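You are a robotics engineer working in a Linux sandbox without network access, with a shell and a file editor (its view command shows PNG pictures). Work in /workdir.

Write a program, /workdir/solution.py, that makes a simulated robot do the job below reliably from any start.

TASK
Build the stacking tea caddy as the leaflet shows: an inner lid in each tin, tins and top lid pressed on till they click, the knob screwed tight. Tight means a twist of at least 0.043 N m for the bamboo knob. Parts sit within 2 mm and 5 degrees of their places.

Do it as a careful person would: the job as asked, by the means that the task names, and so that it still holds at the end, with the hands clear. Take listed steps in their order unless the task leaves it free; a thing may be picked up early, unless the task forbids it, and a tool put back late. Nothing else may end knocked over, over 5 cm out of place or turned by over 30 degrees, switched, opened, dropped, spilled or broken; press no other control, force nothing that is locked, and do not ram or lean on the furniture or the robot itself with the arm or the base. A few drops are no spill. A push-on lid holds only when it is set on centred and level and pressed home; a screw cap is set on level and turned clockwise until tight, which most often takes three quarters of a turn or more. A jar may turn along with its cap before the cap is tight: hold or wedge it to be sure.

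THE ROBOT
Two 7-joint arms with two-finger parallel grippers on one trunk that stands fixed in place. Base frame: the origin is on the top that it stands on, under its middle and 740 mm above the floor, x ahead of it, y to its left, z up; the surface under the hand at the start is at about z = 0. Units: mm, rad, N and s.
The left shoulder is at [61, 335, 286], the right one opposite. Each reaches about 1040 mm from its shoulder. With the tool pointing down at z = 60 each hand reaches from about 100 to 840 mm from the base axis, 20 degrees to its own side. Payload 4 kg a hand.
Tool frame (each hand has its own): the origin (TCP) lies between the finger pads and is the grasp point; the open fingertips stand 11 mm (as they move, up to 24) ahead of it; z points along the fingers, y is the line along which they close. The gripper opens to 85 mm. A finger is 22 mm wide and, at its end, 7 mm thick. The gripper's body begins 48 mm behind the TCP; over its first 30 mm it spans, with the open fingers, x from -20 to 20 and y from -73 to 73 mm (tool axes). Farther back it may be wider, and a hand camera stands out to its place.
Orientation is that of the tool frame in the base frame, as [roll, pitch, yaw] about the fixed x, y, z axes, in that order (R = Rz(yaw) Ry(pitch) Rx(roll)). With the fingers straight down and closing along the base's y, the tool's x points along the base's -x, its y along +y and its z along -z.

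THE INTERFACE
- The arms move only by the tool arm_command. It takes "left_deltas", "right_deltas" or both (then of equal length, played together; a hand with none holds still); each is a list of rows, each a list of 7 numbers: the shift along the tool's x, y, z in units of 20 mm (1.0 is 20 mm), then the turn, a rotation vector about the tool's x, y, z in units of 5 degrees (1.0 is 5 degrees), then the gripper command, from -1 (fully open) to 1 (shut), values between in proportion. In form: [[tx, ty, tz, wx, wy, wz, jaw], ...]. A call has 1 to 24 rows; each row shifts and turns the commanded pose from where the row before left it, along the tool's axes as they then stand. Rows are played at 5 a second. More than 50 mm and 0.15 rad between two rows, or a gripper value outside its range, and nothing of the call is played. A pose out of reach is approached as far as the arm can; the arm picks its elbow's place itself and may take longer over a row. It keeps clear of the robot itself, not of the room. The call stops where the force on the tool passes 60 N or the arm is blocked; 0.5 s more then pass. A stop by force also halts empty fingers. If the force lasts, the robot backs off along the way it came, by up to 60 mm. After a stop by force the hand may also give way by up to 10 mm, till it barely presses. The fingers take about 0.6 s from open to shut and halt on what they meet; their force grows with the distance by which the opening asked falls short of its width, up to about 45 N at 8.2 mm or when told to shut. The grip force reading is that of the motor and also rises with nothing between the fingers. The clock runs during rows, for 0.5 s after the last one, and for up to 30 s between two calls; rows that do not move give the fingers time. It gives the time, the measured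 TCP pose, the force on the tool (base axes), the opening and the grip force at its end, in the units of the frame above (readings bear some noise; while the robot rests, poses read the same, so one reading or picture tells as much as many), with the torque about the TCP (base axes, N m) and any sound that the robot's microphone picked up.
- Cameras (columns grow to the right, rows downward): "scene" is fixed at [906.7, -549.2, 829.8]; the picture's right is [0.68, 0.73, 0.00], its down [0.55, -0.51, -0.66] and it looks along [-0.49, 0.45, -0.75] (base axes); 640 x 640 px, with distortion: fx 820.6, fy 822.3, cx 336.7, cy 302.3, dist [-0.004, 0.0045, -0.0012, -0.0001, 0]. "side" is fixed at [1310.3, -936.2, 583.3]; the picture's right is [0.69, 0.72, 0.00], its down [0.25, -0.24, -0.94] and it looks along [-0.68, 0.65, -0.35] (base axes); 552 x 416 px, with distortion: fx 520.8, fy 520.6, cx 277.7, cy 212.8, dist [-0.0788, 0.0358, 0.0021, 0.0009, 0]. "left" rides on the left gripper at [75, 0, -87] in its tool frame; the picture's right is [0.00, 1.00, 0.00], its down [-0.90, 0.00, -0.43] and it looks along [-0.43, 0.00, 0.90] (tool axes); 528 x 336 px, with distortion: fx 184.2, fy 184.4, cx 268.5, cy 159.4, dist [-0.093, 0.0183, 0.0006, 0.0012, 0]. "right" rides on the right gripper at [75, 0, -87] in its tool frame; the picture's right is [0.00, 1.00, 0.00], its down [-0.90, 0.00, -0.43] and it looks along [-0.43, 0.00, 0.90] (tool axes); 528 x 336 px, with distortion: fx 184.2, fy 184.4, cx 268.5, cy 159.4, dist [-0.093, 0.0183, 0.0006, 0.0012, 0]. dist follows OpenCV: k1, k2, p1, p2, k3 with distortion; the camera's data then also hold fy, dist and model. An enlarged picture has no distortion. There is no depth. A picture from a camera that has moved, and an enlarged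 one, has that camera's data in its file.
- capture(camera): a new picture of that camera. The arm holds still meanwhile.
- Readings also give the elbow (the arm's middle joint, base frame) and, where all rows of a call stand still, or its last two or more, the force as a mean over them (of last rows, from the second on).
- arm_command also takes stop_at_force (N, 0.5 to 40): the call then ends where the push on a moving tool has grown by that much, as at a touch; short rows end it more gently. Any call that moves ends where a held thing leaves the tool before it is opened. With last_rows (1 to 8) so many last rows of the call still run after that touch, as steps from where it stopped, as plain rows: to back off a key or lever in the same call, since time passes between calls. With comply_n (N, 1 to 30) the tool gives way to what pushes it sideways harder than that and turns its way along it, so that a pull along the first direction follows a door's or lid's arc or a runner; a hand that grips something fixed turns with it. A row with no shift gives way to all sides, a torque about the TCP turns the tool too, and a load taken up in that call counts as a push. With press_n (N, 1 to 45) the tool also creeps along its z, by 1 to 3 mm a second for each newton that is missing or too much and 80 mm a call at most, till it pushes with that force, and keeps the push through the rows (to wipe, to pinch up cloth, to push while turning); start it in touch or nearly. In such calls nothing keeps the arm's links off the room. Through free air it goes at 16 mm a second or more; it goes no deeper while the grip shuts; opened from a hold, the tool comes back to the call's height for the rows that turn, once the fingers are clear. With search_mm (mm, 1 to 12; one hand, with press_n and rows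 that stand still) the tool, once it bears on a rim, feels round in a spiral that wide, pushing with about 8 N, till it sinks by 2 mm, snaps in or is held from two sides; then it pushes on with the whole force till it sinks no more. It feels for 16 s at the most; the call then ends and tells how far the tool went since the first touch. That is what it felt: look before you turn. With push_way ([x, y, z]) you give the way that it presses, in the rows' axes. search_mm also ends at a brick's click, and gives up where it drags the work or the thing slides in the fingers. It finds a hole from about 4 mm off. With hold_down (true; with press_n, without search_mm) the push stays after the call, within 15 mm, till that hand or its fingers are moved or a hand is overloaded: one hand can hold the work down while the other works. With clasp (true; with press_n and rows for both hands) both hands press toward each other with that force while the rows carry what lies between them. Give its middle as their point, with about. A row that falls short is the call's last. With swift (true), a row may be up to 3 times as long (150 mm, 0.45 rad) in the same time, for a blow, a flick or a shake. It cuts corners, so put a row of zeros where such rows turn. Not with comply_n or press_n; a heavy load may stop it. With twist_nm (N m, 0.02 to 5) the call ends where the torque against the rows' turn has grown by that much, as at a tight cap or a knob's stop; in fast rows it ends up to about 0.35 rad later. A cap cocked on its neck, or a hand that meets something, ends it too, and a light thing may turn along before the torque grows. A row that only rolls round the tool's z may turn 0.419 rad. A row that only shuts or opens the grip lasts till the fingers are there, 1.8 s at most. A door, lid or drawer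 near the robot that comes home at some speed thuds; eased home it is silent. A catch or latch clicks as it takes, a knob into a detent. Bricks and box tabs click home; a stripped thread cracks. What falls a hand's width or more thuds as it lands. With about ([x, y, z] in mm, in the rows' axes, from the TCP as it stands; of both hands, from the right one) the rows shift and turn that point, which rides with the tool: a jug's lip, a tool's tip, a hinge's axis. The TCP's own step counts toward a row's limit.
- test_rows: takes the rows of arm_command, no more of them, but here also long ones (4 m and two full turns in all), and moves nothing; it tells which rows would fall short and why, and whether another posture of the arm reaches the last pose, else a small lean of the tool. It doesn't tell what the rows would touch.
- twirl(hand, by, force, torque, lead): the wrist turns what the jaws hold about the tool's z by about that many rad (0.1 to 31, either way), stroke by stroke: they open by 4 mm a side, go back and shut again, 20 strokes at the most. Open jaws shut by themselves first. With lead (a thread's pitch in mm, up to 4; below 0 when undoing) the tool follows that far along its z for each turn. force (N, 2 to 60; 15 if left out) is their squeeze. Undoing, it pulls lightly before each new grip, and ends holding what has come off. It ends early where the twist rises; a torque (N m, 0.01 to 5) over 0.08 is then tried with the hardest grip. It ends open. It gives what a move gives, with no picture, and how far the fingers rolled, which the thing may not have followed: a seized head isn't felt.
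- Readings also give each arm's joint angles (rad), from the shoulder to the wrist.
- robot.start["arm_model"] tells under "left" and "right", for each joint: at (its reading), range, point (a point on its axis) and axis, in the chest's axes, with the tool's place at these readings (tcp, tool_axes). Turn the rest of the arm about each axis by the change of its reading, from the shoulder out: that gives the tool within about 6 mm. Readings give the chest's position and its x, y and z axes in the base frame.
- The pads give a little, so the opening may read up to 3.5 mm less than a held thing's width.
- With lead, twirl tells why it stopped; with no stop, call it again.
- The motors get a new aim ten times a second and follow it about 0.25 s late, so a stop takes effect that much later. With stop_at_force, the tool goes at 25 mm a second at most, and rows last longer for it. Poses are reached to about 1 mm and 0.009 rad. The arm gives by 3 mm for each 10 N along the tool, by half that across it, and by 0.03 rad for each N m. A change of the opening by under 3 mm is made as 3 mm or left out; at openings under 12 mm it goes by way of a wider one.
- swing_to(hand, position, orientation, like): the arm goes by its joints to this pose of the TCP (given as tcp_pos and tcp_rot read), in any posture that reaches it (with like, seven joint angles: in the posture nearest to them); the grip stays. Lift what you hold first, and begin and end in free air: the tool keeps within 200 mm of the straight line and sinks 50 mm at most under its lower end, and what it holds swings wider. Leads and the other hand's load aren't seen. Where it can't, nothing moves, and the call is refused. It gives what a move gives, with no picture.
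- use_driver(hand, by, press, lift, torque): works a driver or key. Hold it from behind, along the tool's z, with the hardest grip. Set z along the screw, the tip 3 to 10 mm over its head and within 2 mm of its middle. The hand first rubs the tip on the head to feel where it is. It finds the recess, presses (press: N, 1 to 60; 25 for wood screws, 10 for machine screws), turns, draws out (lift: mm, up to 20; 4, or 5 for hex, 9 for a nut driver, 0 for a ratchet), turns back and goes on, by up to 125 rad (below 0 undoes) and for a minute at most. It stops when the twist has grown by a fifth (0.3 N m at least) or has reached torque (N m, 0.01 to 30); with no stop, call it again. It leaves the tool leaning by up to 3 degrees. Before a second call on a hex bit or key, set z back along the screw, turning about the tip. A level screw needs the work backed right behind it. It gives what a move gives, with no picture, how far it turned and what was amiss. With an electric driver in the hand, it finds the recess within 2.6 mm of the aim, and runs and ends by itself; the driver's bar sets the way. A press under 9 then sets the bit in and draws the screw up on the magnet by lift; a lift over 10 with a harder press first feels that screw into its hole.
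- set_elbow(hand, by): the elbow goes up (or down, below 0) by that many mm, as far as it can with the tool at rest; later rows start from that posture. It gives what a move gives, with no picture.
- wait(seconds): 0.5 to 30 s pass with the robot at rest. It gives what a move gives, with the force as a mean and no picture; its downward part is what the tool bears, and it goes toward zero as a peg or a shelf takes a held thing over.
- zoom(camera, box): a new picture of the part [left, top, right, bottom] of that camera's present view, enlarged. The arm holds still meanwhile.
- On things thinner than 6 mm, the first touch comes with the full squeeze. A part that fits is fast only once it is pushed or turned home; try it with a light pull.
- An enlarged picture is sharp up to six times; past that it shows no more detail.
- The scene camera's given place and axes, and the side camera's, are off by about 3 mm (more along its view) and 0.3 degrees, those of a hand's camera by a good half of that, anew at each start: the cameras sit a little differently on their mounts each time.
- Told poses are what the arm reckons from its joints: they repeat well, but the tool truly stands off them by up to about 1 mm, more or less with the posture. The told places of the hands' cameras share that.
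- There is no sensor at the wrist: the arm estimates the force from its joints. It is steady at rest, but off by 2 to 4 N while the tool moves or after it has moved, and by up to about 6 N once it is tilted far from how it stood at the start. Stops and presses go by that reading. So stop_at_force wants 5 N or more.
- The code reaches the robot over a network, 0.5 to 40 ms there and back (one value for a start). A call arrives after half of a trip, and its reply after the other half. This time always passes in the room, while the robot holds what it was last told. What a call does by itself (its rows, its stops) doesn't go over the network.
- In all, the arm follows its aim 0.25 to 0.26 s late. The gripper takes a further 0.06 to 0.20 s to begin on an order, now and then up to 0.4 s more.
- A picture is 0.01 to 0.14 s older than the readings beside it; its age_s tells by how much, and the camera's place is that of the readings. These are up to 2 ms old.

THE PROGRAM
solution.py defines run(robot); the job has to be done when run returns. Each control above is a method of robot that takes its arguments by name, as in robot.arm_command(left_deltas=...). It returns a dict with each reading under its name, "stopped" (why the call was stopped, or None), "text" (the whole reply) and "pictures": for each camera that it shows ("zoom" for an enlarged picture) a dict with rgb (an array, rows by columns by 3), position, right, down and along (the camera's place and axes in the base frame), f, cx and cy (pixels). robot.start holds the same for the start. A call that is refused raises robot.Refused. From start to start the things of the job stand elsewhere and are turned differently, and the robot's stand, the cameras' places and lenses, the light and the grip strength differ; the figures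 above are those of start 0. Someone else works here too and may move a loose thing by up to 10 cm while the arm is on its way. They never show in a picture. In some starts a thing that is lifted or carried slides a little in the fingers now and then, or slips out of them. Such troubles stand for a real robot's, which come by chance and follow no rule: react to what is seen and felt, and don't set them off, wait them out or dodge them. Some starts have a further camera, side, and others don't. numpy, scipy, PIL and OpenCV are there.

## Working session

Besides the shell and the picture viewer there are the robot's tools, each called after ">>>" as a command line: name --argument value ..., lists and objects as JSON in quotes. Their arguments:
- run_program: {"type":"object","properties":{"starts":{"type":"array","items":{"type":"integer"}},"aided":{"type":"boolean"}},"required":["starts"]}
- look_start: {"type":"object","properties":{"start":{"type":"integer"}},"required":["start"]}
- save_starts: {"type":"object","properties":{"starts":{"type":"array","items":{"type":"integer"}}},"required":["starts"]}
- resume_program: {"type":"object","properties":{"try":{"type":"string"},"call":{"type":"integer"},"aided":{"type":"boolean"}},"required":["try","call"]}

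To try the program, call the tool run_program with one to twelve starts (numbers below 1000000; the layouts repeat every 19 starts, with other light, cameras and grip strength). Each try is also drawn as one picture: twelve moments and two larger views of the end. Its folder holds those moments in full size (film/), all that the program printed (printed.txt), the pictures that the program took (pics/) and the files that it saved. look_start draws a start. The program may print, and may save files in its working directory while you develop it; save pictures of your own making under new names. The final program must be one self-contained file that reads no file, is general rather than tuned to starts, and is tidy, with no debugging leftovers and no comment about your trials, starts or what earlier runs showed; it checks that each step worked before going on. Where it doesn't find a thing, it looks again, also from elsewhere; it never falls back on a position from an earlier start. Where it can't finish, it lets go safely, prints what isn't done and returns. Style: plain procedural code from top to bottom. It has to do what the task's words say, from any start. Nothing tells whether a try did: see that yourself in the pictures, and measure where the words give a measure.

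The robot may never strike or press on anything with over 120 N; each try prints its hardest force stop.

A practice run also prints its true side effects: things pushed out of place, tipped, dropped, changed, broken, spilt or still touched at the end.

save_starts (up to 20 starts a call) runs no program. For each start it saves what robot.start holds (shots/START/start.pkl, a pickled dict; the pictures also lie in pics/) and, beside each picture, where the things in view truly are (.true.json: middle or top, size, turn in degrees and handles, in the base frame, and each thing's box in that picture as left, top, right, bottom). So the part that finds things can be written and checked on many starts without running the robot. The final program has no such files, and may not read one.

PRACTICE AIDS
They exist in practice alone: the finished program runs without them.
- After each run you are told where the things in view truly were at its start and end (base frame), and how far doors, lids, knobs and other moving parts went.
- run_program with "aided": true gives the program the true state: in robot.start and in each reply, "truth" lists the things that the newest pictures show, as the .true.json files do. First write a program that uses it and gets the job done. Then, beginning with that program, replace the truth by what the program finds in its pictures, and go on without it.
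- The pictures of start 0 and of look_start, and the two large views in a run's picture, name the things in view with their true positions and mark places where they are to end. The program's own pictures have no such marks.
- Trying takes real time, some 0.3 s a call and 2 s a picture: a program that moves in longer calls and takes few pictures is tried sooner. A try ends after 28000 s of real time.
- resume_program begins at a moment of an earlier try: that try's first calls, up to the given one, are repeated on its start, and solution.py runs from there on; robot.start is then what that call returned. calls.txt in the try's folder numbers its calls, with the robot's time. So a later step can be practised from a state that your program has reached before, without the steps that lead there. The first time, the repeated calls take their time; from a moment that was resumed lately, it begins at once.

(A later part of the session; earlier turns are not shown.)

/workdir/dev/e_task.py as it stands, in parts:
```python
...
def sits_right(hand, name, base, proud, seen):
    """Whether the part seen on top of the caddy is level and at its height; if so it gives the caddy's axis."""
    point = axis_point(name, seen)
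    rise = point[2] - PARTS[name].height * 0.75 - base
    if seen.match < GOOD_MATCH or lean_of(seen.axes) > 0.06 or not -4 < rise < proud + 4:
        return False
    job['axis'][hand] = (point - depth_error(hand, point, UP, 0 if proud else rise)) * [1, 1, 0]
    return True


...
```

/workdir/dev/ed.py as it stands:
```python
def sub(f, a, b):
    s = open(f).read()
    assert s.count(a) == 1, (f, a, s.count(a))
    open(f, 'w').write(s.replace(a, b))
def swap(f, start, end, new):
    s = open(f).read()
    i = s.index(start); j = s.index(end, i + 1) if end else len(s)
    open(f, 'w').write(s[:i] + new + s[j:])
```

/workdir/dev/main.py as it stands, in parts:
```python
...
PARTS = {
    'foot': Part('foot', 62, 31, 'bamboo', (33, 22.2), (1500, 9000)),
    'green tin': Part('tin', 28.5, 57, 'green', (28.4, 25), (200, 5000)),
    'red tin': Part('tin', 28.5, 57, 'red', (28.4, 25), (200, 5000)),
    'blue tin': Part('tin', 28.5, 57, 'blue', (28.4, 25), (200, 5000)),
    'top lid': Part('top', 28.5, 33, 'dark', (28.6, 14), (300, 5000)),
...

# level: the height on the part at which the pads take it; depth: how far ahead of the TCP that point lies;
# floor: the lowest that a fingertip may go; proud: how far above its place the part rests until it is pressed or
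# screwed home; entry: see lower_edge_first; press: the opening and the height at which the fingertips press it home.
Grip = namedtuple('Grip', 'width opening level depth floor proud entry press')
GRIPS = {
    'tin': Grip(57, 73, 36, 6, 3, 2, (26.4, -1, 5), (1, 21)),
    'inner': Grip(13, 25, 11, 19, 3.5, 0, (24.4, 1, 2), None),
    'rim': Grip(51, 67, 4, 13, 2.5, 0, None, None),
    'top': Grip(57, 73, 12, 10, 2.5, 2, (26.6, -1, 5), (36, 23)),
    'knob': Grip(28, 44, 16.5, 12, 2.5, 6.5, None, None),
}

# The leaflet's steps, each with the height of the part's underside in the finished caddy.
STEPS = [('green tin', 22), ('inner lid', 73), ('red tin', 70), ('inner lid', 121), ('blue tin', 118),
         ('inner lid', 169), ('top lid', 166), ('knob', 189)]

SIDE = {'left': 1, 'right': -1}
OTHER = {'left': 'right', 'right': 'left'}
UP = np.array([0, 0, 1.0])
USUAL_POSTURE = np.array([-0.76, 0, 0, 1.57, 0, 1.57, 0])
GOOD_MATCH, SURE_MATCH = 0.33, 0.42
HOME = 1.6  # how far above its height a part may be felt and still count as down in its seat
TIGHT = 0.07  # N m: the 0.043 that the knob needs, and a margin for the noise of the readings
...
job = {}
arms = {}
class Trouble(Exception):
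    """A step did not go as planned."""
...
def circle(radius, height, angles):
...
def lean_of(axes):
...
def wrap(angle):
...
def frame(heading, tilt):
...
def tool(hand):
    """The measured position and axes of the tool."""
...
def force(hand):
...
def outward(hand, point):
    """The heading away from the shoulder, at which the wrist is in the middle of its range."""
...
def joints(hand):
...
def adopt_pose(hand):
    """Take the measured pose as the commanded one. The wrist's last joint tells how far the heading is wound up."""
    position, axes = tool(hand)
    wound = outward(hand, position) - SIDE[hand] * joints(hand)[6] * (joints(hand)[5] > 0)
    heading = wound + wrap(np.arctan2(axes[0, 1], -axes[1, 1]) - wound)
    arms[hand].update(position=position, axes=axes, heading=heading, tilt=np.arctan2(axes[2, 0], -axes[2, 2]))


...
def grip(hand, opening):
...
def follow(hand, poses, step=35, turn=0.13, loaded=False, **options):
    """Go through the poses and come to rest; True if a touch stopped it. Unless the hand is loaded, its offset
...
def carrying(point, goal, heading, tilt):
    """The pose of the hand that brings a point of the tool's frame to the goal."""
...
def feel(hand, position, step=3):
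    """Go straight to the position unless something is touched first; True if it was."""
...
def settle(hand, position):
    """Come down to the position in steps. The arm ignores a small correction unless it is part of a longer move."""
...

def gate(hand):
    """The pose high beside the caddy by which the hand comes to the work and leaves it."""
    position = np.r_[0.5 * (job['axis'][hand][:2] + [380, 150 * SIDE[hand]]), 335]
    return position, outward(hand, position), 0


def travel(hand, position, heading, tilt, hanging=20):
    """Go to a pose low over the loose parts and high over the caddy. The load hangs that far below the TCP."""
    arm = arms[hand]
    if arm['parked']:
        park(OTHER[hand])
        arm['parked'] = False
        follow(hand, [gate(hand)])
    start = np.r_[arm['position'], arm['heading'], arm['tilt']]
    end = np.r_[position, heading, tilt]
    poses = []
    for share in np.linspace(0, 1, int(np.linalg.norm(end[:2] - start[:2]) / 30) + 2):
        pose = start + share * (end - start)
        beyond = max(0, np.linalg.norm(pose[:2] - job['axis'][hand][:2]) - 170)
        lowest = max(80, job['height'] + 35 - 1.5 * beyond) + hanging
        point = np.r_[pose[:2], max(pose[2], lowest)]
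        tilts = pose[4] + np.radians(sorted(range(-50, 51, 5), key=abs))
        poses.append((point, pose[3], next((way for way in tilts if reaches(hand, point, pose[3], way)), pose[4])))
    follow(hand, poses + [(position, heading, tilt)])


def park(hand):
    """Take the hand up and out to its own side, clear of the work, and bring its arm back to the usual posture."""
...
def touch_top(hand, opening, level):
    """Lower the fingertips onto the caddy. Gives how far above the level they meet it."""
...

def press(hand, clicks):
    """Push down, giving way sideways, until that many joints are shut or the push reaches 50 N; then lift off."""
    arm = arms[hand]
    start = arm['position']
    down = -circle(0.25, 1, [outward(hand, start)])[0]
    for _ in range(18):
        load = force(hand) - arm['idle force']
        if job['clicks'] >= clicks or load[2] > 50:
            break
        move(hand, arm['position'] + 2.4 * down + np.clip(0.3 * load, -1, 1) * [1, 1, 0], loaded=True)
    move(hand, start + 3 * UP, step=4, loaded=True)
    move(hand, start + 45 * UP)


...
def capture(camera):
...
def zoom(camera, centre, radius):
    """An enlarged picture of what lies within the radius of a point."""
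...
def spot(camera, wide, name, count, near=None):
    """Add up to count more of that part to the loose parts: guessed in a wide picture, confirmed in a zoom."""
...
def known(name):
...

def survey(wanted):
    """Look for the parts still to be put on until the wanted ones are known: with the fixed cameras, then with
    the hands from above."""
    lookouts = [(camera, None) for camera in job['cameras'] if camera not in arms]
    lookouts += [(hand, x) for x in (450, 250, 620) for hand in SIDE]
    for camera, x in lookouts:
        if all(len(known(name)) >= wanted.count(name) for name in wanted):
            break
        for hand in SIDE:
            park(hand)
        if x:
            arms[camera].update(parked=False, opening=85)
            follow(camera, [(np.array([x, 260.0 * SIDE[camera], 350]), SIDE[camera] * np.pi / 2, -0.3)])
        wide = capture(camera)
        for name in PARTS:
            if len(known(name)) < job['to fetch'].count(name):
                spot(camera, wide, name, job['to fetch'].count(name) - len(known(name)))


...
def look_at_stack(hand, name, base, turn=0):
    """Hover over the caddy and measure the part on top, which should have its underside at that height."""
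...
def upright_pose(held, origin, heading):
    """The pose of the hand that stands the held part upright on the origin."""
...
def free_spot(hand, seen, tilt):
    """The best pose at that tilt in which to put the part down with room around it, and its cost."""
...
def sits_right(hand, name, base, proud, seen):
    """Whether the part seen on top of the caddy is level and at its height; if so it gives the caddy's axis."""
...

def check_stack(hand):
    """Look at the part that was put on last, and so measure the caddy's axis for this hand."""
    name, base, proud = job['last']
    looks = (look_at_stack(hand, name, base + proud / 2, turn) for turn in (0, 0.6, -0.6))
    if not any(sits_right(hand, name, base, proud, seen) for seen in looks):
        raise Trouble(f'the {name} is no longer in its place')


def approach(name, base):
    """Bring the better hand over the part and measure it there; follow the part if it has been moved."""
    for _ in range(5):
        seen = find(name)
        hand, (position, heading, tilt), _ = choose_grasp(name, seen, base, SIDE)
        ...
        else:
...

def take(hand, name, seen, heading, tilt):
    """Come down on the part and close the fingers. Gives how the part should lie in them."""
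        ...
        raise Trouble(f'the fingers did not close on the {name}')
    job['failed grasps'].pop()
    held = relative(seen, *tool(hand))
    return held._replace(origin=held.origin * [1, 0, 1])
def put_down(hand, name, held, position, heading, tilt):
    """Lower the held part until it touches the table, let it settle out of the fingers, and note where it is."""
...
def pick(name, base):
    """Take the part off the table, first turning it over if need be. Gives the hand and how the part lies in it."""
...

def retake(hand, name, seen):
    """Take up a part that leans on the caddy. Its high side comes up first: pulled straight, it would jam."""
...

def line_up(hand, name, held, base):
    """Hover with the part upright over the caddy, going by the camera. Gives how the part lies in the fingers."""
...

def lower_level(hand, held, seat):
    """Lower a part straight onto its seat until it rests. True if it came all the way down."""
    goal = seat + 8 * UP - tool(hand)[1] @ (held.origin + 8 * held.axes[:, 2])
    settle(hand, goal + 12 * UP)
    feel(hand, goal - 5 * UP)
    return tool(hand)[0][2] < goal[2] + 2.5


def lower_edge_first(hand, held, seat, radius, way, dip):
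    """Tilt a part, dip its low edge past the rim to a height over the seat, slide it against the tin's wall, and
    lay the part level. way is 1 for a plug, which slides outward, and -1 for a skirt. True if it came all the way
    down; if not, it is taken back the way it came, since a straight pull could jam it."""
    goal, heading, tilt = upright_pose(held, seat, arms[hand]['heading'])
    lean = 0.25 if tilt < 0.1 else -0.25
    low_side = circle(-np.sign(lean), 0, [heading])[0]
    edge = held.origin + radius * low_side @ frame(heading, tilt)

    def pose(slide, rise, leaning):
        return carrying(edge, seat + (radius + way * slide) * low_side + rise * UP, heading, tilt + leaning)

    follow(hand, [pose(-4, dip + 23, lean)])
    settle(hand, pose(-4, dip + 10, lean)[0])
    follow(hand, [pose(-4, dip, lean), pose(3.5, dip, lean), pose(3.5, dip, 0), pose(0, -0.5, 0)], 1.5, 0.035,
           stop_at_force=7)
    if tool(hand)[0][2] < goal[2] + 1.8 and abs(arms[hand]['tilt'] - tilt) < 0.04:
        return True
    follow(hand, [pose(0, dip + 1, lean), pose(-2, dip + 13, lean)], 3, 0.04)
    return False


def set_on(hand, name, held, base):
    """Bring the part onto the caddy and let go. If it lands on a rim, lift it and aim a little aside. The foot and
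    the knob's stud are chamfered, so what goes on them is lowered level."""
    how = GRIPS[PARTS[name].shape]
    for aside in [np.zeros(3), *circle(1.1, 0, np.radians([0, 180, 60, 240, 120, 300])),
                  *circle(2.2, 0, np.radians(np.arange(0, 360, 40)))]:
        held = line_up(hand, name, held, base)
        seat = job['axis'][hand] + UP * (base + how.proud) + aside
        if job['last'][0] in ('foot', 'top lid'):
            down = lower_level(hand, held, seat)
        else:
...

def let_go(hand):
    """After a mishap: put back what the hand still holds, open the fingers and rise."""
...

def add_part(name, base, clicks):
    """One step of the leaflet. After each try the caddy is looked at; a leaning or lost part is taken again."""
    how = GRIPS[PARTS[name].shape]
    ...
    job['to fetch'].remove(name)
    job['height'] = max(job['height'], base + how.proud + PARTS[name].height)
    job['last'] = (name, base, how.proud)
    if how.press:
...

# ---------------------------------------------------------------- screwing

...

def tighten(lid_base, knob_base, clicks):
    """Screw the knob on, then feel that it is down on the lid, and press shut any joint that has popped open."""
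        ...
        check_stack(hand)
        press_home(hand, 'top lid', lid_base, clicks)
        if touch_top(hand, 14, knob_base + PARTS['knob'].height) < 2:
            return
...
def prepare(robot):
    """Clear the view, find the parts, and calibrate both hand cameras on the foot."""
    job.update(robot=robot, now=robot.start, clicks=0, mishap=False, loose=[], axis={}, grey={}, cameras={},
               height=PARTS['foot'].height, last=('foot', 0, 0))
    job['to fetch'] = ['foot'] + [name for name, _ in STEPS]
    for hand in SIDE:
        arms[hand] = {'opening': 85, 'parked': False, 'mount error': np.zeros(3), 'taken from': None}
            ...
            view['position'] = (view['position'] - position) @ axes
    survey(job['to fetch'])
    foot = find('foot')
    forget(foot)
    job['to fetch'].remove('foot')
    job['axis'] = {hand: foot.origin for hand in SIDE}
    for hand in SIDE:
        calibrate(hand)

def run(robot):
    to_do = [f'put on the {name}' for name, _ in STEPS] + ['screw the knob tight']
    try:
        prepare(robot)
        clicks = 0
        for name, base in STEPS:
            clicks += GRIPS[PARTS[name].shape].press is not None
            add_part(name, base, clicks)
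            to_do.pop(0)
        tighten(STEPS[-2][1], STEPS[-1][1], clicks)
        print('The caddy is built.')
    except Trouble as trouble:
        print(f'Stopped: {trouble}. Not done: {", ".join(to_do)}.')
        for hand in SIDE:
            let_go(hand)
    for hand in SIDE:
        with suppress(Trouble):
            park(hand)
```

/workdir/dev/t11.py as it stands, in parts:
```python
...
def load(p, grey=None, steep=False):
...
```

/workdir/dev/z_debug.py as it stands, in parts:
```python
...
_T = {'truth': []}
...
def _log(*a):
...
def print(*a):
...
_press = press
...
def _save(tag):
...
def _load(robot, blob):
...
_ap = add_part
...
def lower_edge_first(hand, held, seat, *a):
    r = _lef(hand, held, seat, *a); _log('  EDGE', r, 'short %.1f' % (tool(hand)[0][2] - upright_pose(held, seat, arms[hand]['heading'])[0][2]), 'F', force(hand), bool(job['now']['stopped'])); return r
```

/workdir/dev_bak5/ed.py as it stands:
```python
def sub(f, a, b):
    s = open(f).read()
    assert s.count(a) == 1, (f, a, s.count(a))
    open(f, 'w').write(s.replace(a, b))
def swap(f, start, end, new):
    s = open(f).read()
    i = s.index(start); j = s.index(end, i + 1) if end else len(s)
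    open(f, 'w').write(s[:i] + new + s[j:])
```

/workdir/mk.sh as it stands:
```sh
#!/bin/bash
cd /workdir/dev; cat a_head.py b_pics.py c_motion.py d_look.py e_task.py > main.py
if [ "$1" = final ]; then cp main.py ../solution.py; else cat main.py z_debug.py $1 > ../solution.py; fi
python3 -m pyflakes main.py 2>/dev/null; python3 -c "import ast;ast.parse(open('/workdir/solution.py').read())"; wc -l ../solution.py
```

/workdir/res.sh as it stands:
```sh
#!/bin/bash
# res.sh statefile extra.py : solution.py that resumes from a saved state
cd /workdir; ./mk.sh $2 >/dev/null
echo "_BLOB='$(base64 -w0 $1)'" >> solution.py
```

View /tmp/m.png

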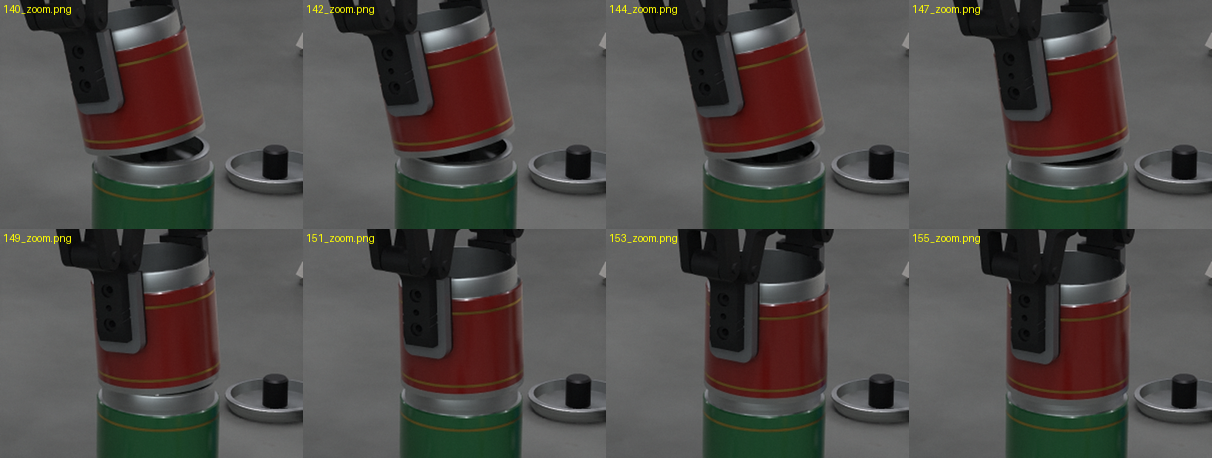

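```bash
cd /workdir; cp -r dev dev_bak6; cd dev; python3 - <<'E'
from ed import *
swap('a_head.py', "# level: the height on the part", "SIDE = ", '''# level: the height on the part at which the pads take it; depth: how far ahead of the TCP that point lies;
# floor: the lowest that a fingertip may go; proud: how far above its place the part rests until it is pressed or
# screwed home; press: the opening and the height at which the fingertips press it home.
Grip = namedtuple('Grip', 'width opening level depth floor proud press')
GRIPS = {
    'tin': Grip(57, 73, 36, 6, 3, 2, (1, 21)),
    'inner': Grip(13, 25, 11, 19, 3.5, 0, None),
    'rim': Grip(51, 67, 4, 13, 2.5, 0, None),
    'top': Grip(57, 73, 12, 10, 2.5, 2, (36, 23)),
    'knob': Grip(28, 44, 16.5, 12, 2.5, 6.5, None),
}

# How a part goes on edge first. radius: that of its edge; dip: the edge's height over its seat while it slides;
# clear, push, end: how far outward of its place the edge is as it dips, as it bears on the wall, and at the end.
Entry = namedtuple('Entry', 'radius dip clear push end')
PLUG, SKIRT = Entry(24.4, 2, -4, 3.5, 0), Entry(26.5, 5, 4, -2.5, -1.8)

# The leaflet's steps, each with the height of the part's underside in the finished caddy.
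STEPS = [('foot', 0), ('green tin', 22), ('inner lid', 73), ('red tin', 70), ('inner lid', 121), ('blue tin', 118),
         ('inner lid', 169), ('top lid', 166), ('knob', 189)]

''')
# bookkeeping
sub('c_motion.py', "def gate(hand):", '''def caddy_height():
    return max(base + PARTS[name].height for name, base in STEPS[:job['done']]) + 4


def gate(hand):''')
for f in ('c_motion.py', 'd_look.py', 'e_task.py'):
    s = open(f).read()
    s = s.replace("    job['height'] = max(job['height'], base + how.proud + PARTS[name].height)\n", "")
    open(f, 'w').write(s.replace("job['height']", "caddy_height()"))
sub('c_motion.py', "def press(hand, clicks):\n    \"\"\"Push down, giving way sideways, until that many joints are shut or the push reaches 50 N; then lift off.\"\"\"",
 '''def clicks_missing():
    """How many joints of the caddy, as far as it is built, have not been heard to shut."""
    return sum(PARTS[name].shape in ('tin', 'top') for name, _ in STEPS[:job['done']]) - job['clicks']


def press(hand):
    """Push down, giving way sideways, until all joints are shut or the push reaches 50 N; then lift off."""''')
sub('c_motion.py', "if job['clicks'] >= clicks or load[2] > 50:", "if clicks_missing() <= 0 or load[2] > 50:")
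sub('d_look.py', """            if len(known(name)) < job['to fetch'].count(name):
                spot(camera, wide, name, job['to fetch'].count(name) - len(known(name)))
""", """            if len(known(name)) < to_fetch().count(name):
                spot(camera, wide, name, to_fetch().count(name) - len(known(name)))
""")
sub('d_look.py', "def survey(wanted):", "def to_fetch():\n    return [name for name, _ in STEPS[job['done']:]]\n\n\ndef survey(wanted):")
sub('d_look.py', "np.r_[origin[:2], max(caddy_height(), base + part.height) + 55]", "np.r_[origin[:2], caddy_height() + 52]")
swap('e_task.py', "def check_stack(hand):", "def approach(", '''def inspect(hand):
    """Look at the part that was put on last, from up to three sides. Gives whether it sits right, which measures
    the caddy's axis for this hand too, and the clearest sight of it."""
    name, base = STEPS[job['done'] - 1]
    proud = GRIPS[PARTS[name].shape].proud if name == 'knob' or clicks_missing() > 0 else 0
    sights = []
    for turn in (0, 0.6, -0.6):
        sights.append(look_at_stack(hand, name, base + proud / 2, turn))
        if sits_right(hand, name, base, proud, sights[-1]):
            return True, sights[-1]
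    return False, max(sights, key=lambda seen: seen.match)


def check_stack(hand):
    if not inspect(hand)[0]:
        raise Trouble('the top of the caddy is no longer in its place')


''')
sub('e_task.py', "    job['failed grasps'].pop()\n", "    job['failed grasps'].clear()\n")
swap('e_task.py', "def retake(", "def line_up(", '''def take_off(hand, name, seen):
    """Take a part that sits wrong off the caddy and stand it on the table. An inner lid comes up with its high
    side first: pulled straight, it would jam."""
    low_side, lean = np.arctan2(seen.axes[1, 2], seen.axes[0, 2]), lean_of(seen.axes)
    bearing = outward(hand, seen.origin)
    heading = bearing + wrap(2 * (low_side - bearing)) / 2
    way = -np.sign(np.cos(heading - low_side))
    rest = free_spot(hand, seen, 0)[1]
    held = take(hand, name, seen, heading, way * lean)
    edge = seen.origin + circle(np.cos(lean), -np.sin(lean), [low_side])[0] * PARTS[name].radius
    point = (edge - arms[hand]['position']) @ arms[hand]['axes']
    tilt = way * (lean + 0.2 * (name == 'inner lid'))
    follow(hand, [carrying(point, edge + rise * UP, heading, tilt) for rise in (0, 25)], 4, 0.04)
    put_down(hand, name, held, *rest)


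''')
swap('e_task.py', "def lower_level(", "def let_go(", '''def lower_level(hand, held, seat):
    """Lower a part straight onto its seat until it rests. True if it came all the way down."""
    goal = seat + 8 * UP - tool(hand)[1] @ (held.origin + 8 * held.axes[:, 2])
    settle(hand, goal + 12 * UP)
    feel(hand, goal - 5 * UP)
    return tool(hand)[0][2] < goal[2] + 2.5


def lower_edge_first(hand, held, seat, entry):
    """Tilt a part, dip its low edge past the tin's rim, slide it against the wall, and lay the part level. True if
    it came down. If not, it is lifted; a plug is tilted again first, since a straight pull could jam it."""
    goal, heading, tilt = upright_pose(held, seat, arms[hand]['heading'])
    lean = 0.25 if tilt < 0.1 else -0.25
    low_side = circle(-np.sign(lean), 0, [heading])[0]
    edge = held.origin + entry.radius * low_side @ frame(heading, tilt)

    def pose(beyond, rise, leaning):
        return carrying(edge, seat + (entry.radius + beyond) * low_side + rise * UP, heading, tilt + leaning)

    follow(hand, [pose(entry.clear, entry.dip + 23, lean)])
    settle(hand, pose(entry.clear, entry.dip + 10, lean)[0])
    follow(hand, [pose(entry.clear, entry.dip, lean), pose(entry.push, entry.dip, lean),
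                  pose(entry.push, entry.dip, 0), pose(entry.end, -0.5, 0)], 1.5, 0.035, stop_at_force=7)
    if tool(hand)[0][2] < goal[2] + entry.dip and abs(arms[hand]['tilt'] - tilt) < 0.04:
        return True
    lean = lean if entry is PLUG else arms[hand]['tilt'] - tilt
    follow(hand, [pose(0, entry.dip + 2, lean), pose(entry.clear / 2, entry.dip + 15, lean)], 3, 0.04)
    return False


def set_on(hand, name, held, base):
    """Bring the part onto the caddy and let go. The foot and the stud are chamfered, so what goes on them is lowered
    level, and aimed a little aside if it lands on the rim."""
    how = GRIPS[PARTS[name].shape]
    seat = job['axis'][hand] + UP * (base + how.proud)
    if STEPS[job['done'] - 1][0] in ('foot', 'top lid'):
        down = False
        for aside in [np.zeros(3), *circle(1.1, 0, np.radians([0, 180, 60, 240, 120, 300])),
                      *circle(2.2, 0, np.radians(np.arange(0, 360, 40)))]:
            held = line_up(hand, name, held, base)
            down = lower_level(hand, held, seat + aside)
            if down:
                break
    else:
        down = lower_edge_first(hand, line_up(hand, name, held, base), seat, PLUG if name == 'inner lid' else SKIRT)
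    if not down:
        raise Trouble(f'the {name} did not go on')
    grip(hand, how.opening)
    arms[hand]['taken from'] = None


def press_home(hand, name, base):
    """Press on the part with the fingertips until all joints have clicked, or it is felt to be down. True if so."""
    opening, level = GRIPS[PARTS[name].shape].press
    for turn in (0, 1.2, -1.2):
        if clicks_missing() <= 0:
            break
        follow(hand, [(arms[hand]['position'], outward(hand, job['axis'][hand]) + turn, 0)])
        if touch_top(hand, opening, base + level) < HOME and turn:
            job['clicks'] += clicks_missing()
        press(hand)
    return clicks_missing() <= 0


''')
swap('e_task.py', "def add_part(", "# ---------------------------------------------------------------- screwing", '''def review(hand):
    """Look at the top of the caddy and press it home. A part that sits wrong or won't click is taken off again, and
    the step of a missing part counts as not done, down to a part that is in order."""
    for _ in range(12):
        name, base = STEPS[job['done'] - 1]
        right, seen = inspect(hand)
        loose = name in ('inner lid', 'knob')
        unpressed = not loose and clicks_missing() > 0
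        if right and not unpressed:
            return
        if not loose and not unpressed:
            break
        try:
            if not (right and press_home(hand, name, base)):
                job['mishap'] = True
                if seen.match > SURE_MATCH:
                    print(f'The {name} does not sit right and is taken off.')
                    take_off(hand, name, seen)
                else:
                    job['done'] -= 1
        except Trouble as trouble:
            print(f'{name}: {trouble}')
            let_go(hand)
    raise Trouble(f'the {name} does not sit right')


def add_part(name, base):
    """One try at a step of the leaflet."""
    try:
        hand, held = pick(name, base)
        set_on(hand, name, held, base)
    except Trouble as trouble:
        print(f'{name}: {trouble}')
        hand = min(SIDE, key=lambda side: arms[side]['parked'])
        let_go(hand)
    job['done'] += 1
    review(hand)
    if abs(joints(hand)[4]) > 1:
        park(hand)


''')
sub('e_task.py', "def tighten(lid_base, knob_base, clicks):", "def tighten(lid_base, knob_base):")
sub('e_task.py', """        press_home(hand, 'top lid', lid_base, clicks)
        if touch_top""", """        if not press_home(hand, 'top lid', lid_base):
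            raise Trouble('a joint has popped open and does not click again')
        if touch_top""")
sub('e_task.py', """clicks=0, mishap=False, loose=[], axis={}, grey={}, cameras={},
               height=PARTS['foot'].height, last=('foot', 0, 0))
    job['to fetch'] = ['foot'] + [name for name, _ in STEPS]
""", """done=0, clicks=0, mishap=False, loose=[], axis={}, grey={}, cameras={})
    job['failed grasps'] = []
""")
sub('e_task.py', "survey(job['to fetch'])", "survey(to_fetch())")
sub('e_task.py', """    job['to fetch'].remove('foot')
    job['axis'] = {hand: foot.origin for hand in SIDE}
""", """    job.update(done=1, axis={hand: foot.origin for hand in SIDE})
""")
swap('e_task.py', "def run(robot):", None, '''def run(robot):
    try:
        prepare(robot)
        for _ in range(len(STEPS) + 14):
            if to_fetch():
                add_part(*STEPS[job['done']])
        if to_fetch():
            raise Trouble(f'the {to_fetch()[0]} could not be put on')
        tighten(STEPS[-2][1], STEPS[-1][1])
        print('The caddy is built.')
    except Trouble as trouble:
        print(f'Stopped: {trouble}. Still to be put on: {", ".join(to_fetch()) or "nothing"}. The knob is not tight.')
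        for hand in SIDE:
            let_go(hand)
    for hand in SIDE:
        with suppress(Trouble):
            park(hand)
''')
sub('z_debug.py', """def press(hand, clicks):
    n = _T['n']; t = _press(hand, clicks)""", """def press(hand):
    n = _T['n']; t = _press(hand)""")
sub('z_debug.py', """def add_part(name, base, clicks):
    _save(name + str(base)); return _ap(name, base, clicks)""", """def add_part(name, base):
    _save(name + str(base)); return _ap(name, base)""")
sub('z_debug.py', "_log('  EDGE', r,", "_log('  EDGE', a[0].radius, r,")
E
cat > x15.py <<'E'
def run(robot):
    _load(robot, _BLOB)
    job['now'] = robot.start; job['done'] = 3
    def show(tag):
        capture('scene'); capture('right'); print(tag, [(t['name'][:5], t['centre'], t['tilt']) for t in _T['truth'] if np.linalg.norm(np.array(t['centre'][:2]) - job['axis']['right'][:2]) < 12 and 'foot' not in t['name']])
    for e in [(0, 0), (1.5, 0), (0, 1.5), (-1.5, 0), (0, -1.5), (1.5, 1.5), (-1.5, -1.5), (0, 2.5)]:
        hand, held = pick('red tin', 70)
        held = line_up(hand, 'red tin', held, 70)
        h = arms[hand]['heading']
        seat = job['axis'][hand] + UP * 72 + e[0] * circle(1, 0, [h])[0] + e[1] * circle(1, 0, [h + np.pi / 2])[0]
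        r = lower_edge_first(hand, held, seat, SKIRT)
        if r: grip(hand, 73); arms[hand]['taken from'] = None
        else: let_go(hand)
        show('%s %s' % (e, r))
        if r:
            job['done'] = 4
            right, seen = inspect(hand)
            take_off(hand, 'red tin', seen)
            job['done'] = 3
        review(hand)
        if job['done'] < 3: add_part(*STEPS[2])
E
cd ..; ./res.sh runs/064_start2019/state_99_red_tin70.bin x15.py; python3 -m pyflakes dev/main.py
```

```text
python3.13: No module named pyflakes
```

>>> resume_program --try "runs/064_start2019" --call 99 --aided true

```text
start 2019: the program ran to its end; ended at 668 s after 263 calls; force stops 0; side effects: none; picture: runs/069_start2019/film.png
truly, at the start (base frame, mm): inner lid middle [529.0, -192.0, 8.0], turned -3.0 degrees; inner lid middle [396.0, 93.0, 8.0], turned -39.0 degrees; inner lid middle [608.0, -177.0, 8.0], turned -110.0 degrees; green stacking tin middle [763.0, 79.0, 29.0], turned 12.0 degrees; red stacking tin middle [360.0, -182.0, 29.0], turned -42.0 degrees; blue stacking tin middle [525.0, 88.0, 29.0], turned -136.0 degrees; top lid middle [721.0, -170.0, 17.0], turned 3.0 degrees; bamboo knob middle [671.0, -36.0, 13.0], turned 20.0 degrees; bamboo caddy foot middle [520.0, -50.0, 19.0], turned 0.0 degrees; leaflet middle [442.0, 298.0, 133.0], turned -2.0 degrees
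truly, at the end (base frame, mm): inner lid middle [521.0, -50.0, 81.0], turned 11.0 degrees; inner lid middle [396.0, 93.0, 8.0], turned -39.0 degrees; inner lid middle [718.0, 4.0, 26.0], turned -80.0 degrees; green stacking tin middle [520.0, -51.0, 51.0], turned -8.0 degrees; red stacking tin middle [249.0, -101.0, 29.0], turned 169.0 degrees; blue stacking tin middle [525.0, 88.0, 29.0], turned -136.0 degrees; top lid middle [721.0, -170.0, 17.0], turned 3.0 degrees; bamboo knob middle [671.0, -36.0, 13.0], turned 20.0 degrees; bamboo caddy foot middle [520.0, -51.0, 19.0], turned 0.0 degrees; leaflet middle [442.0, 298.0, 133.0], turned -2.0 degrees
[115] (0, 0) True [('inner', [521.0, -50.0, 81.0], 0), ('green', [521.0, -49.0, 51.0], 0), ('red s', [521.0, -49.0, 100.0], 0)]
[146] (1.5, 0) False [('inner', [522.0, -49.0, 81.0], 0), ('green', [521.0, -50.0, 51.0], 0)]
[176] (0, 1.5) False [('inner', [521.0, -49.0, 81.0], 0), ('green', [521.0, -49.0, 51.0], 0)]
[202] (-1.5, 0) True [('inner', [521.0, -49.0, 81.0], 0), ('green', [521.0, -50.0, 51.0], 0), ('red s', [521.0, -49.0, 100.0], 0)]
[230] (0, -1.5) True [('inner', [522.0, -51.0, 81.0], 0), ('green', [521.0, -51.0, 51.0], 0), ('red s', [521.0, -51.0, 100.0], 0)]
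[258] (1.5, 1.5) True [('inner', [521.0, -51.0, 81.0], 0), ('green', [521.0, -51.0, 51.0], 0), ('red s', [521.0, -51.0, 100.0], 0)]
[286] (-1.5, -1.5) True [('inner', [520.0, -52.0, 81.0], 0), ('green', [520.0, -52.0, 51.0], 0), ('red s', [520.0, -52.0, 104.0], 0)]
[344] (0, 2.5) False [('inner', [521.0, -51.0, 81.0], 0), ('inner', [518.0, -50.0, 97.0], 0), ('green', [520.0, -51.0, 51.0], 0)]
[351] The inner lid does not sit right and is taken off.
```

```bash
cd /workdir; d=$(ls -d runs/*_start2019 | tail -1); grep  "EDGE\|ODD" $d/log.txt | cut -c1-120
```

```text
[112 216]   EDGE 26.5 True short -0.3 F [ 0.3 -1.2  1.2] False
[140 266]   EDGE 26.5 False short 22.6 F [ 1.4  1.3 -1.2] False
[170 322]   EDGE 26.5 False short 21.3 F [-0.7  1.  -0.1] False
[199 376]   EDGE 26.5 True short -0.3 F [-1.  -0.3  0.8] False
[227 426]   EDGE 26.5 True short -0.3 F [-1.4  0.2  0.8] False
[255 475]   EDGE 26.5 True short 1.6 F [-4.4 -0.4  5.7] False
[283 525]   EDGE 26.5 True short 3.0 F [0.6 0.6 8. ] False
[321 596]   EDGE 24.4 True short 0.2 F [0.2 1.  0.6] False
[338 626]   EDGE 26.5 False short 21.6 F [ 1.2 -0.3 -2. ] False
[362 668]   ODD [('inner lid', 26, 91)]
```

```bash
cd /workdir/dev; cat > x15.py <<'E'
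def run(robot):
    _load(robot, _BLOB)
    job['now'] = robot.start; job['done'] = 3
    def show(tag):
        zoom('side', np.array([520, -50, 85.]), 38); print(tag, 'F', force(hand), [(t['name'][:1], t['centre'], t['tilt']) for t in _T['truth'] if np.linalg.norm(np.array(t['centre'][:2]) - job['axis']['right'][:2]) < 22 and 'foot' not in t['name']])
    hand, held = pick('red tin', 70)
    for e in [(1.5, 0), (0, 1.5), (0, 2.5), (1.5, 0), (0, 1.5), (0, 0)]:
        held = line_up(hand, 'red tin', held, 70)
        h = arms[hand]['heading']
        capture('right'); g = [t['centre'] for t in _T['truth'] if 'green' in t['name']][0]
        seat = np.r_[g[:2], 72] + [0.8, 0.3, 0] + e[0] * circle(1, 0, [h])[0] + e[1] * circle(1, 0, [h + np.pi / 2])[0]
        entry = SKIRT
        goal, heading, tilt = upright_pose(held, seat, arms[hand]['heading'])
        lean = 0.25
        low_side = circle(-np.sign(lean), 0, [heading])[0]
        edge = held.origin + entry.radius * low_side @ frame(heading, tilt)
        def pose(beyond, rise, leaning):
            return carrying(edge, seat + (entry.radius + beyond) * low_side + rise * UP, heading, tilt + leaning)
        follow(hand, [pose(entry.clear, entry.dip + 23, lean)])
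        settle(hand, pose(entry.clear, entry.dip + 10, lean)[0])
        f0 = force(hand)
        r = follow(hand, [pose(entry.clear, entry.dip, lean), pose(entry.push, entry.dip, lean), pose(entry.push, entry.dip, 0)], 1.5, 0.035, stop_at_force=7)
        p, R = tool(hand); d = p + R @ edge - seat
        show('%s stop %s lean %.2f beyond %.1f rise %.1f f0 %s' % (e, r, arms[hand]['tilt'] - tilt, d @ low_side - entry.radius, d[2], f0))
        l = arms[hand]['tilt'] - tilt
        follow(hand, [pose(entry.push + 1, entry.dip + 2, l), pose(entry.clear / 2, entry.dip + 15, l)], 3, 0.04)
    show('end')
E
cd ..; ./res.sh runs/064_start2019/state_99_red_tin70.bin x15.py
```

```text
(no output)
```

>>> resume_program --try "runs/064_start2019" --call 99 --aided true

```text
start 2019: the program ran to its end; ended at 286 s after 66 calls; force stops 0; side effects: caddy red is still touched; picture: runs/070_start2019/film.png
truly, at the start (base frame, mm): inner lid middle [529.0, -192.0, 8.0], turned -3.0 degrees; inner lid middle [396.0, 93.0, 8.0], turned -39.0 degrees; inner lid middle [608.0, -177.0, 8.0], turned -110.0 degrees; green stacking tin middle [763.0, 79.0, 29.0], turned 12.0 degrees; red stacking tin middle [360.0, -182.0, 29.0], turned -42.0 degrees; blue stacking tin middle [525.0, 88.0, 29.0], turned -136.0 degrees; top lid middle [721.0, -170.0, 17.0], turned 3.0 degrees; bamboo knob middle [671.0, -36.0, 13.0], turned 20.0 degrees; bamboo caddy foot middle [520.0, -50.0, 19.0], turned 0.0 degrees; leaflet middle [442.0, 298.0, 133.0], turned -2.0 degrees
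truly, at the end (base frame, mm): inner lid middle [529.0, -192.0, 8.0], turned -3.0 degrees; inner lid middle [396.0, 93.0, 8.0], turned -39.0 degrees; inner lid middle [521.0, -48.0, 81.0], turned -95.0 degrees; green stacking tin middle [521.0, -49.0, 51.0], turned -8.0 degrees; red stacking tin middle [519.0, -49.0, 121.0], turned -37.0 degrees; blue stacking tin middle [525.0, 88.0, 29.0], turned -136.0 degrees; top lid middle [721.0, -170.0, 17.0], turned 3.0 degrees; bamboo knob middle [671.0, -36.0, 13.0], turned 20.0 degrees; bamboo caddy foot middle [521.0, -49.0, 19.0], turned 0.0 degrees; leaflet middle [442.0, 298.0, 133.0], turned -2.0 degrees
[113] (1.5, 0) stop False lean 0.00 beyond -1.9 rise 5.2 f0 [0.4 0.2 1.1] F [-1.1 -2.4  0.4] [('i', [522.0, -49.0, 81.0], 0), ('g', [521.0, -49.0, 51.0], 0), ('r', [522.0, -49.0, 106.0], 1)]
[123] (0, 1.5) stop False lean 0.00 beyond -1.4 rise 5.9 f0 [ 1.  -0.7  1. ] F [-1.9 -3.8  3.4] [('i', [521.0, -49.0, 81.0], 0), ('g', [521.0, -49.0, 51.0], 0), ('r', [523.0, -47.0, 106.0], 3)]
[133] (0, 2.5) stop False lean 0.00 beyond -1.6 rise 6.1 f0 [-0.  -0.2  1.6] F [ 0.  -3.8  2.9] [('i', [521.0, -47.0, 82.0], 1), ('g', [521.0, -48.0, 51.0], 1), ('r', [522.0, -47.0, 107.0], 2)]
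[143] (1.5, 0) stop True lean 0.15 beyond -0.5 rise 5.7 f0 [ 0.4 -0.8  0.1] F [-0.6 -1.9  0.9] [('i', [521.0, -48.0, 81.0], 0), ('g', [521.0, -49.0, 51.0], 0), ('r', [518.0, -50.0, 110.0], 7)]
[153] (0, 1.5) stop False lean 0.00 beyond -1.3 rise 5.8 f0 [ 1.9 -0.9  1.3] F [-0.8 -2.7  3.4] [('i', [521.0, -48.0, 81.0], 0), ('g', [521.0, -49.0, 51.0], 0), ('r', [522.0, -47.0, 106.0], 2)]
[163] (0, 0) stop False lean 0.00 beyond -1.9 rise 5.6 f0 [0.9 1.  1.4] F [-0.5 -2.3  2.3] [('i', [521.0, -48.0, 81.0], 0), ('g', [521.0, -49.0, 51.0], 0), ('r', [522.0, -48.0, 106.0], 2)]
[165] end F [ 0.  -0.9 -1.6] [('i', [521.0, -48.0, 81.0], 0), ('g', [521.0, -49.0, 51.0], 0), ('r', [519.0, -49.0, 121.0], 1)]
```

```bash
cd /workdir/dev; python3 - <<'E'
from ed import *
sub('a_head.py', "Entry(26.5, 5, 4, -2.5, -1.8)", "Entry(26.5, 5, 4, -1.2, -0.6)")
sub('e_task.py', '''and lay the part level. True if
    it came down. If not, it is lifted; a plug is tilted again first, since a straight pull could jam it."""
    goal, heading, tilt = upright_pose''', '''and lay the part level. True if
    the edge got past the rim."""
    _, heading, tilt = upright_pose''')
swap('e_task.py', "    if tool(hand)[0][2] < goal[2] + entry.dip", "def set_on(", '''    position, axes = tool(hand)
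    return (position + axes @ edge - seat)[2] < entry.dip + 2


''')
E
cat > x15.py <<'E'
ERR = [(1.5, 0), (0, 1.5), (-1.5, -1.0)]
def run(robot):
    _load(robot, _BLOB)
    job['now'] = robot.start; job['done'] = 3
    def show(tag):
        capture('scene'); capture('right'); print(tag, [(t['name'][:1], t['centre'], t['tilt']) for t in _T['truth'] if np.linalg.norm(np.array(t['centre'][:2]) - job['axis']['right'][:2]) < 12 and t['centre'][2] > caddy_height() - 20])
    l0, s0 = lower_edge_first, set_on
    def l1(hand, held, seat, entry):
        if entry is SKIRT and ERR:
            e, h = ERR.pop(0), arms[hand]['heading']
            seat = seat + e[0] * circle(1, 0, [h])[0] + e[1] * circle(1, 0, [h + np.pi / 2])[0]
        return l0(hand, held, seat, entry)
    def s1(hand, name, *a):
        s0(hand, name, *a)
        if name != 'inner lid': show(name)
    globals().update(lower_edge_first=l1, set_on=s1)
    for _ in range(8):
        if job['done'] < 8: add_part(*STEPS[job['done']])
    for h in SIDE: park(h)
E
cd ..; ./res.sh runs/064_start2019/state_99_red_tin70.bin x15.py
```

```text
(no output)
```

>>> resume_program --try "runs/064_start2019" --call 99 --aided true

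```text
start 2019: the program ran to its end; ended at 404 s after 143 calls; force stops 0; side effects: none; picture: runs/071_start2019/film.png
truly, at the start (base frame, mm): inner lid middle [529.0, -192.0, 8.0], turned -3.0 degrees; inner lid middle [396.0, 93.0, 8.0], turned -39.0 degrees; inner lid middle [608.0, -177.0, 8.0], turned -110.0 degrees; green stacking tin middle [763.0, 79.0, 29.0], turned 12.0 degrees; red stacking tin middle [360.0, -182.0, 29.0], turned -42.0 degrees; blue stacking tin middle [525.0, 88.0, 29.0], turned -136.0 degrees; top lid middle [721.0, -170.0, 17.0], turned 3.0 degrees; bamboo knob middle [671.0, -36.0, 13.0], turned 20.0 degrees; bamboo caddy foot middle [520.0, -50.0, 19.0], turned 0.0 degrees; leaflet middle [442.0, 298.0, 133.0], turned -2.0 degrees
truly, at the end (base frame, mm): inner lid middle [520.0, -49.0, 129.0], turned 13.0 degrees; inner lid middle [519.0, -49.0, 177.0], turned -59.0 degrees; inner lid middle [520.0, -49.0, 81.0], turned -94.0 degrees; green stacking tin middle [520.0, -49.0, 51.0], turned -7.0 degrees; red stacking tin middle [520.0, -49.0, 99.0], turned -36.0 degrees; blue stacking tin middle [520.0, -49.0, 147.0], turned -148.0 degrees; top lid middle [520.0, -49.0, 183.0], turned 23.0 degrees; bamboo knob middle [671.0, -36.0, 13.0], turned 20.0 degrees; leaflet middle [442.0, 298.0, 133.0], turned -2.0 degrees
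[114] red tin [('i', [521.0, -50.0, 81.0], 0), ('r', [522.0, -49.0, 105.0], 0)]
[169] blue tin [('i', [520.0, -49.0, 129.0], 0), ('b', [520.0, -49.0, 148.0], 0)]
[219] top lid [('i', [519.0, -49.0, 177.0], 0), ('t', [520.0, -49.0, 184.0], 0)]
```

```bash
cd /workdir; d=$(ls -d runs/*_start2019 | tail -1); grep  "EDGE\|ODD\|TOUCH\|press steps" $d/log.txt | cut -c1-120; sed -i 's/^ERR = .*/ERR = [(0, -2), (-2, 0), (1.5, 1.5)]/' dev/x15.py; ./res.sh runs/064_start2019/state_99_red_tin70.bin x15.py
```

```text
[111 216]   EDGE 26.5 True short 4.3 F [-1.  -2.1  1.6] True
[122 226]   TOUCH 1 91 proud 5.9
[135 243]   press steps 11 clicks 2 z 166.6 w 0.0
[150 268]   EDGE 24.4 True short 0.2 F [ 0.9 -0.5  2.9] False
[166 294]   EDGE 26.5 True short -0.2 F [ 0.8 -0.5  0. ] False
[177 306]   TOUCH 1 139 proud 1.9
[185 316]   press steps 6 clicks 3 z 209.9 w 0.0
[200 343]   EDGE 24.4 True short 0.4 F [ 0.6 -1.9  3.1] False
[216 370]   EDGE 26.5 True short 6.9 F [ 1.9  1.9 -0.3] True
[227 381]   TOUCH 36 189 proud 1.6
[236 392]   press steps 7 clicks 4 z 258.3 w 36.0
```

>>> resume_program --try "runs/064_start2019" --call 99 --aided true

```text
start 2019: the program ran to its end; ended at 404 s after 143 calls; force stops 0; side effects: none; picture: runs/072_start2019/film.png
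truly, at the start (base frame, mm): inner lid middle [529.0, -192.0, 8.0], turned -3.0 degrees; inner lid middle [396.0, 93.0, 8.0], turned -39.0 degrees; inner lid middle [608.0, -177.0, 8.0], turned -110.0 degrees; green stacking tin middle [763.0, 79.0, 29.0], turned 12.0 degrees; red stacking tin middle [360.0, -182.0, 29.0], turned -42.0 degrees; blue stacking tin middle [525.0, 88.0, 29.0], turned -136.0 degrees; top lid middle [721.0, -170.0, 17.0], turned 3.0 degrees; bamboo knob middle [671.0, -36.0, 13.0], turned 20.0 degrees; bamboo caddy foot middle [520.0, -50.0, 19.0], turned 0.0 degrees; leaflet middle [442.0, 298.0, 133.0], turned -2.0 degrees
truly, at the end (base frame, mm): inner lid middle [520.0, -51.0, 129.0], turned 12.0 degrees; inner lid middle [520.0, -51.0, 177.0], turned -60.0 degrees; inner lid middle [520.0, -51.0, 81.0], turned -94.0 degrees; green stacking tin middle [519.0, -51.0, 51.0], turned -7.0 degrees; red stacking tin middle [519.0, -51.0, 99.0], turned -36.0 degrees; blue stacking tin middle [519.0, -51.0, 147.0], turned -146.0 degrees; top lid middle [519.0, -51.0, 183.0], turned 23.0 degrees; bamboo knob middle [671.0, -36.0, 13.0], turned 20.0 degrees; leaflet middle [442.0, 298.0, 133.0], turned -2.0 degrees
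[114] red tin [('i', [521.0, -51.0, 81.0], 0), ('r', [521.0, -51.0, 102.0], 0)]
[168] blue tin [('i', [520.0, -52.0, 129.0], 0), ('b', [519.0, -52.0, 148.0], 0)]
[218] top lid [('i', [520.0, -51.0, 177.0], 0), ('t', [520.0, -51.0, 184.0], 0)]
```

```bash
cd /workdir; d=$(ls -d runs/*_start2019 | tail -1); grep  "EDGE\|ODD\|TOUCH\|press steps" $d/log.txt | cut -c1-120
```

```text
[111 215]   EDGE 26.5 True short 1.2 F [-0.7 -1.4  4.4] False
[122 226]   TOUCH 1 91 proud 3.1
[134 242]   press steps 10 clicks 2 z 163.9 w 0.0
[149 266]   EDGE 24.4 True short 0.4 F [-0.3  1.   1.5] False
[165 293]   EDGE 26.5 True short -0.3 F [ 0.7  0.  -1.1] False
[176 305]   TOUCH 1 139 proud 1.9
[184 315]   press steps 6 clicks 3 z 210.2 w 0.0
[199 342]   EDGE 24.4 True short 0.3 F [-0.2 -1.6  1.7] False
[215 370]   EDGE 26.5 True short -0.2 F [2.1 0.7 1.1] False
[226 380]   TOUCH 36 189 proud 1.8
[236 392]   press steps 8 clicks 4 z 258.7 w 36.4
```

```bash
cd /workdir/dev; python3 - <<'E'
from ed import *
sub('e_task.py', "not -4 < rise < proud + 4", "not -4 < rise < 4 + 2 * proud")
E
cat > x16.py <<'E'
def run(robot):
    _load(robot, _BLOB)
    job['now'] = robot.start; job['done'] = 4; job['loose'] = [l for l in job['loose'] if l[0] != 'red tin']
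    adopt_pose('right'); arms['right']['opening'] = 73
    def show(tag):
        capture('scene'); capture('right'); print(tag, job['done'], [(t['name'][:1], t['centre'], t['tilt']) for t in _T['truth'] if np.linalg.norm(np.array(t['centre'][:2]) - job['axis']['right'][:2]) < 12 and t['centre'][2] > 60 or t['tilt'] > 1 and t['name'] != 'leaflet'])
    review('right'); show('review')
    while job['done'] < 4: add_part(*STEPS[job['done']]); show('add')
    l0 = lower_edge_first
    def bad1(hand, held, seat, entry):
        globals()['lower_edge_first'] = bad2
        return l0(hand, held, seat + circle(6, 0, [arms[hand]['heading'] + np.pi / 2])[0], entry)
    def bad2(hand, held, seat, entry):
        globals()['lower_edge_first'] = l0
        lower_level(hand, held, seat + circle(3, 0, [1.0])[0]); return True
    globals()['lower_edge_first'] = bad1
    while job['done'] < 5: add_part(*STEPS[job['done']]); show('add')
    for h in SIDE: park(h)
E
cd ..; ./res.sh runs/064_start2019/state_99_red_tin70.bin x16.py
```

```text
(no output)
```

>>> resume_program --try "runs/064_start2019" --call 127 --aided true

```text
start 2019: the program ran to its end; ended at 1062 s after 476 calls; force stops 0; side effects: none; picture: runs/073_start2019/film.png
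truly, at the start (base frame, mm): inner lid middle [529.0, -192.0, 8.0], turned -3.0 degrees; inner lid middle [396.0, 93.0, 8.0], turned -39.0 degrees; inner lid middle [608.0, -177.0, 8.0], turned -110.0 degrees; green stacking tin middle [763.0, 79.0, 29.0], turned 12.0 degrees; red stacking tin middle [360.0, -182.0, 29.0], turned -42.0 degrees; blue stacking tin middle [525.0, 88.0, 29.0], turned -136.0 degrees; top lid middle [721.0, -170.0, 17.0], turned 3.0 degrees; bamboo knob middle [671.0, -36.0, 13.0], turned 20.0 degrees; bamboo caddy foot middle [520.0, -50.0, 19.0], turned 0.0 degrees; leaflet middle [442.0, 298.0, 133.0], turned -2.0 degrees
truly, at the end (base frame, mm): inner lid middle [528.0, -191.0, 8.0], turned -1.0 degrees; inner lid middle [523.0, -49.0, 132.0], turned -61.0 degrees; green stacking tin middle [521.0, -50.0, 51.0], turned -7.0 degrees; red stacking tin middle [521.0, -50.0, 99.0], turned -6.0 degrees; blue stacking tin middle [525.0, 88.0, 29.0], turned -136.0 degrees; top lid middle [721.0, -170.0, 17.0], turned 3.0 degrees; bamboo knob middle [671.0, -36.0, 13.0], turned 20.0 degrees; leaflet middle [442.0, 298.0, 133.0], turned -2.0 degrees
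[170] The red tin does not sit right and is taken off.
[190] The inner lid does not sit right and is taken off.
[209] review 2 []
[227] add 3 [('i', [518.0, -51.0, 81.0], 0)]
[264] add 4 [('r', [519.0, -50.0, 99.0], 0)]
[276] inner lid: the inner lid did not go on
[291] add 4 [('r', [520.0, -50.0, 99.0], 0)]
[314] add 4 [('i', [523.0, -44.0, 135.0], 44), ('r', [520.0, -50.0, 99.0], 0)]
[335] inner lid: the inner lid did not go on
[350] add 4 [('i', [520.0, -49.0, 132.0], 40), ('r', [520.0, -50.0, 99.0], 0)]
[378] inner lid: the inner lid did not go on
[393] add 4 [('i', [520.0, -49.0, 131.0], 37), ('r', [520.0, -50.0, 99.0], 0)]
[421] inner lid: the inner lid did not go on
[436] add 4 [('i', [520.0, -49.0, 131.0], 37), ('r', [520.0, -50.0, 99.0], 0)]
[463] inner lid: the inner lid did not go on
[474] The inner lid does not sit right and is taken off.
[476] inner lid: the fingers met something on their way to the inner lid
[489] add 4 [('i', [525.0, -49.0, 133.0], 31), ('r', [521.0, -50.0, 99.0], 0)]
[517] inner lid: the inner lid did not go on
[532] add 4 [('i', [524.0, -49.0, 132.0], 31), ('r', [521.0, -50.0, 99.0], 0)]
[559] inner lid: the inner lid did not go on
[572] add 5 [('i', [523.0, -49.0, 132.0], 31), ('r', [521.0, -50.0, 99.0], 0)]
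```

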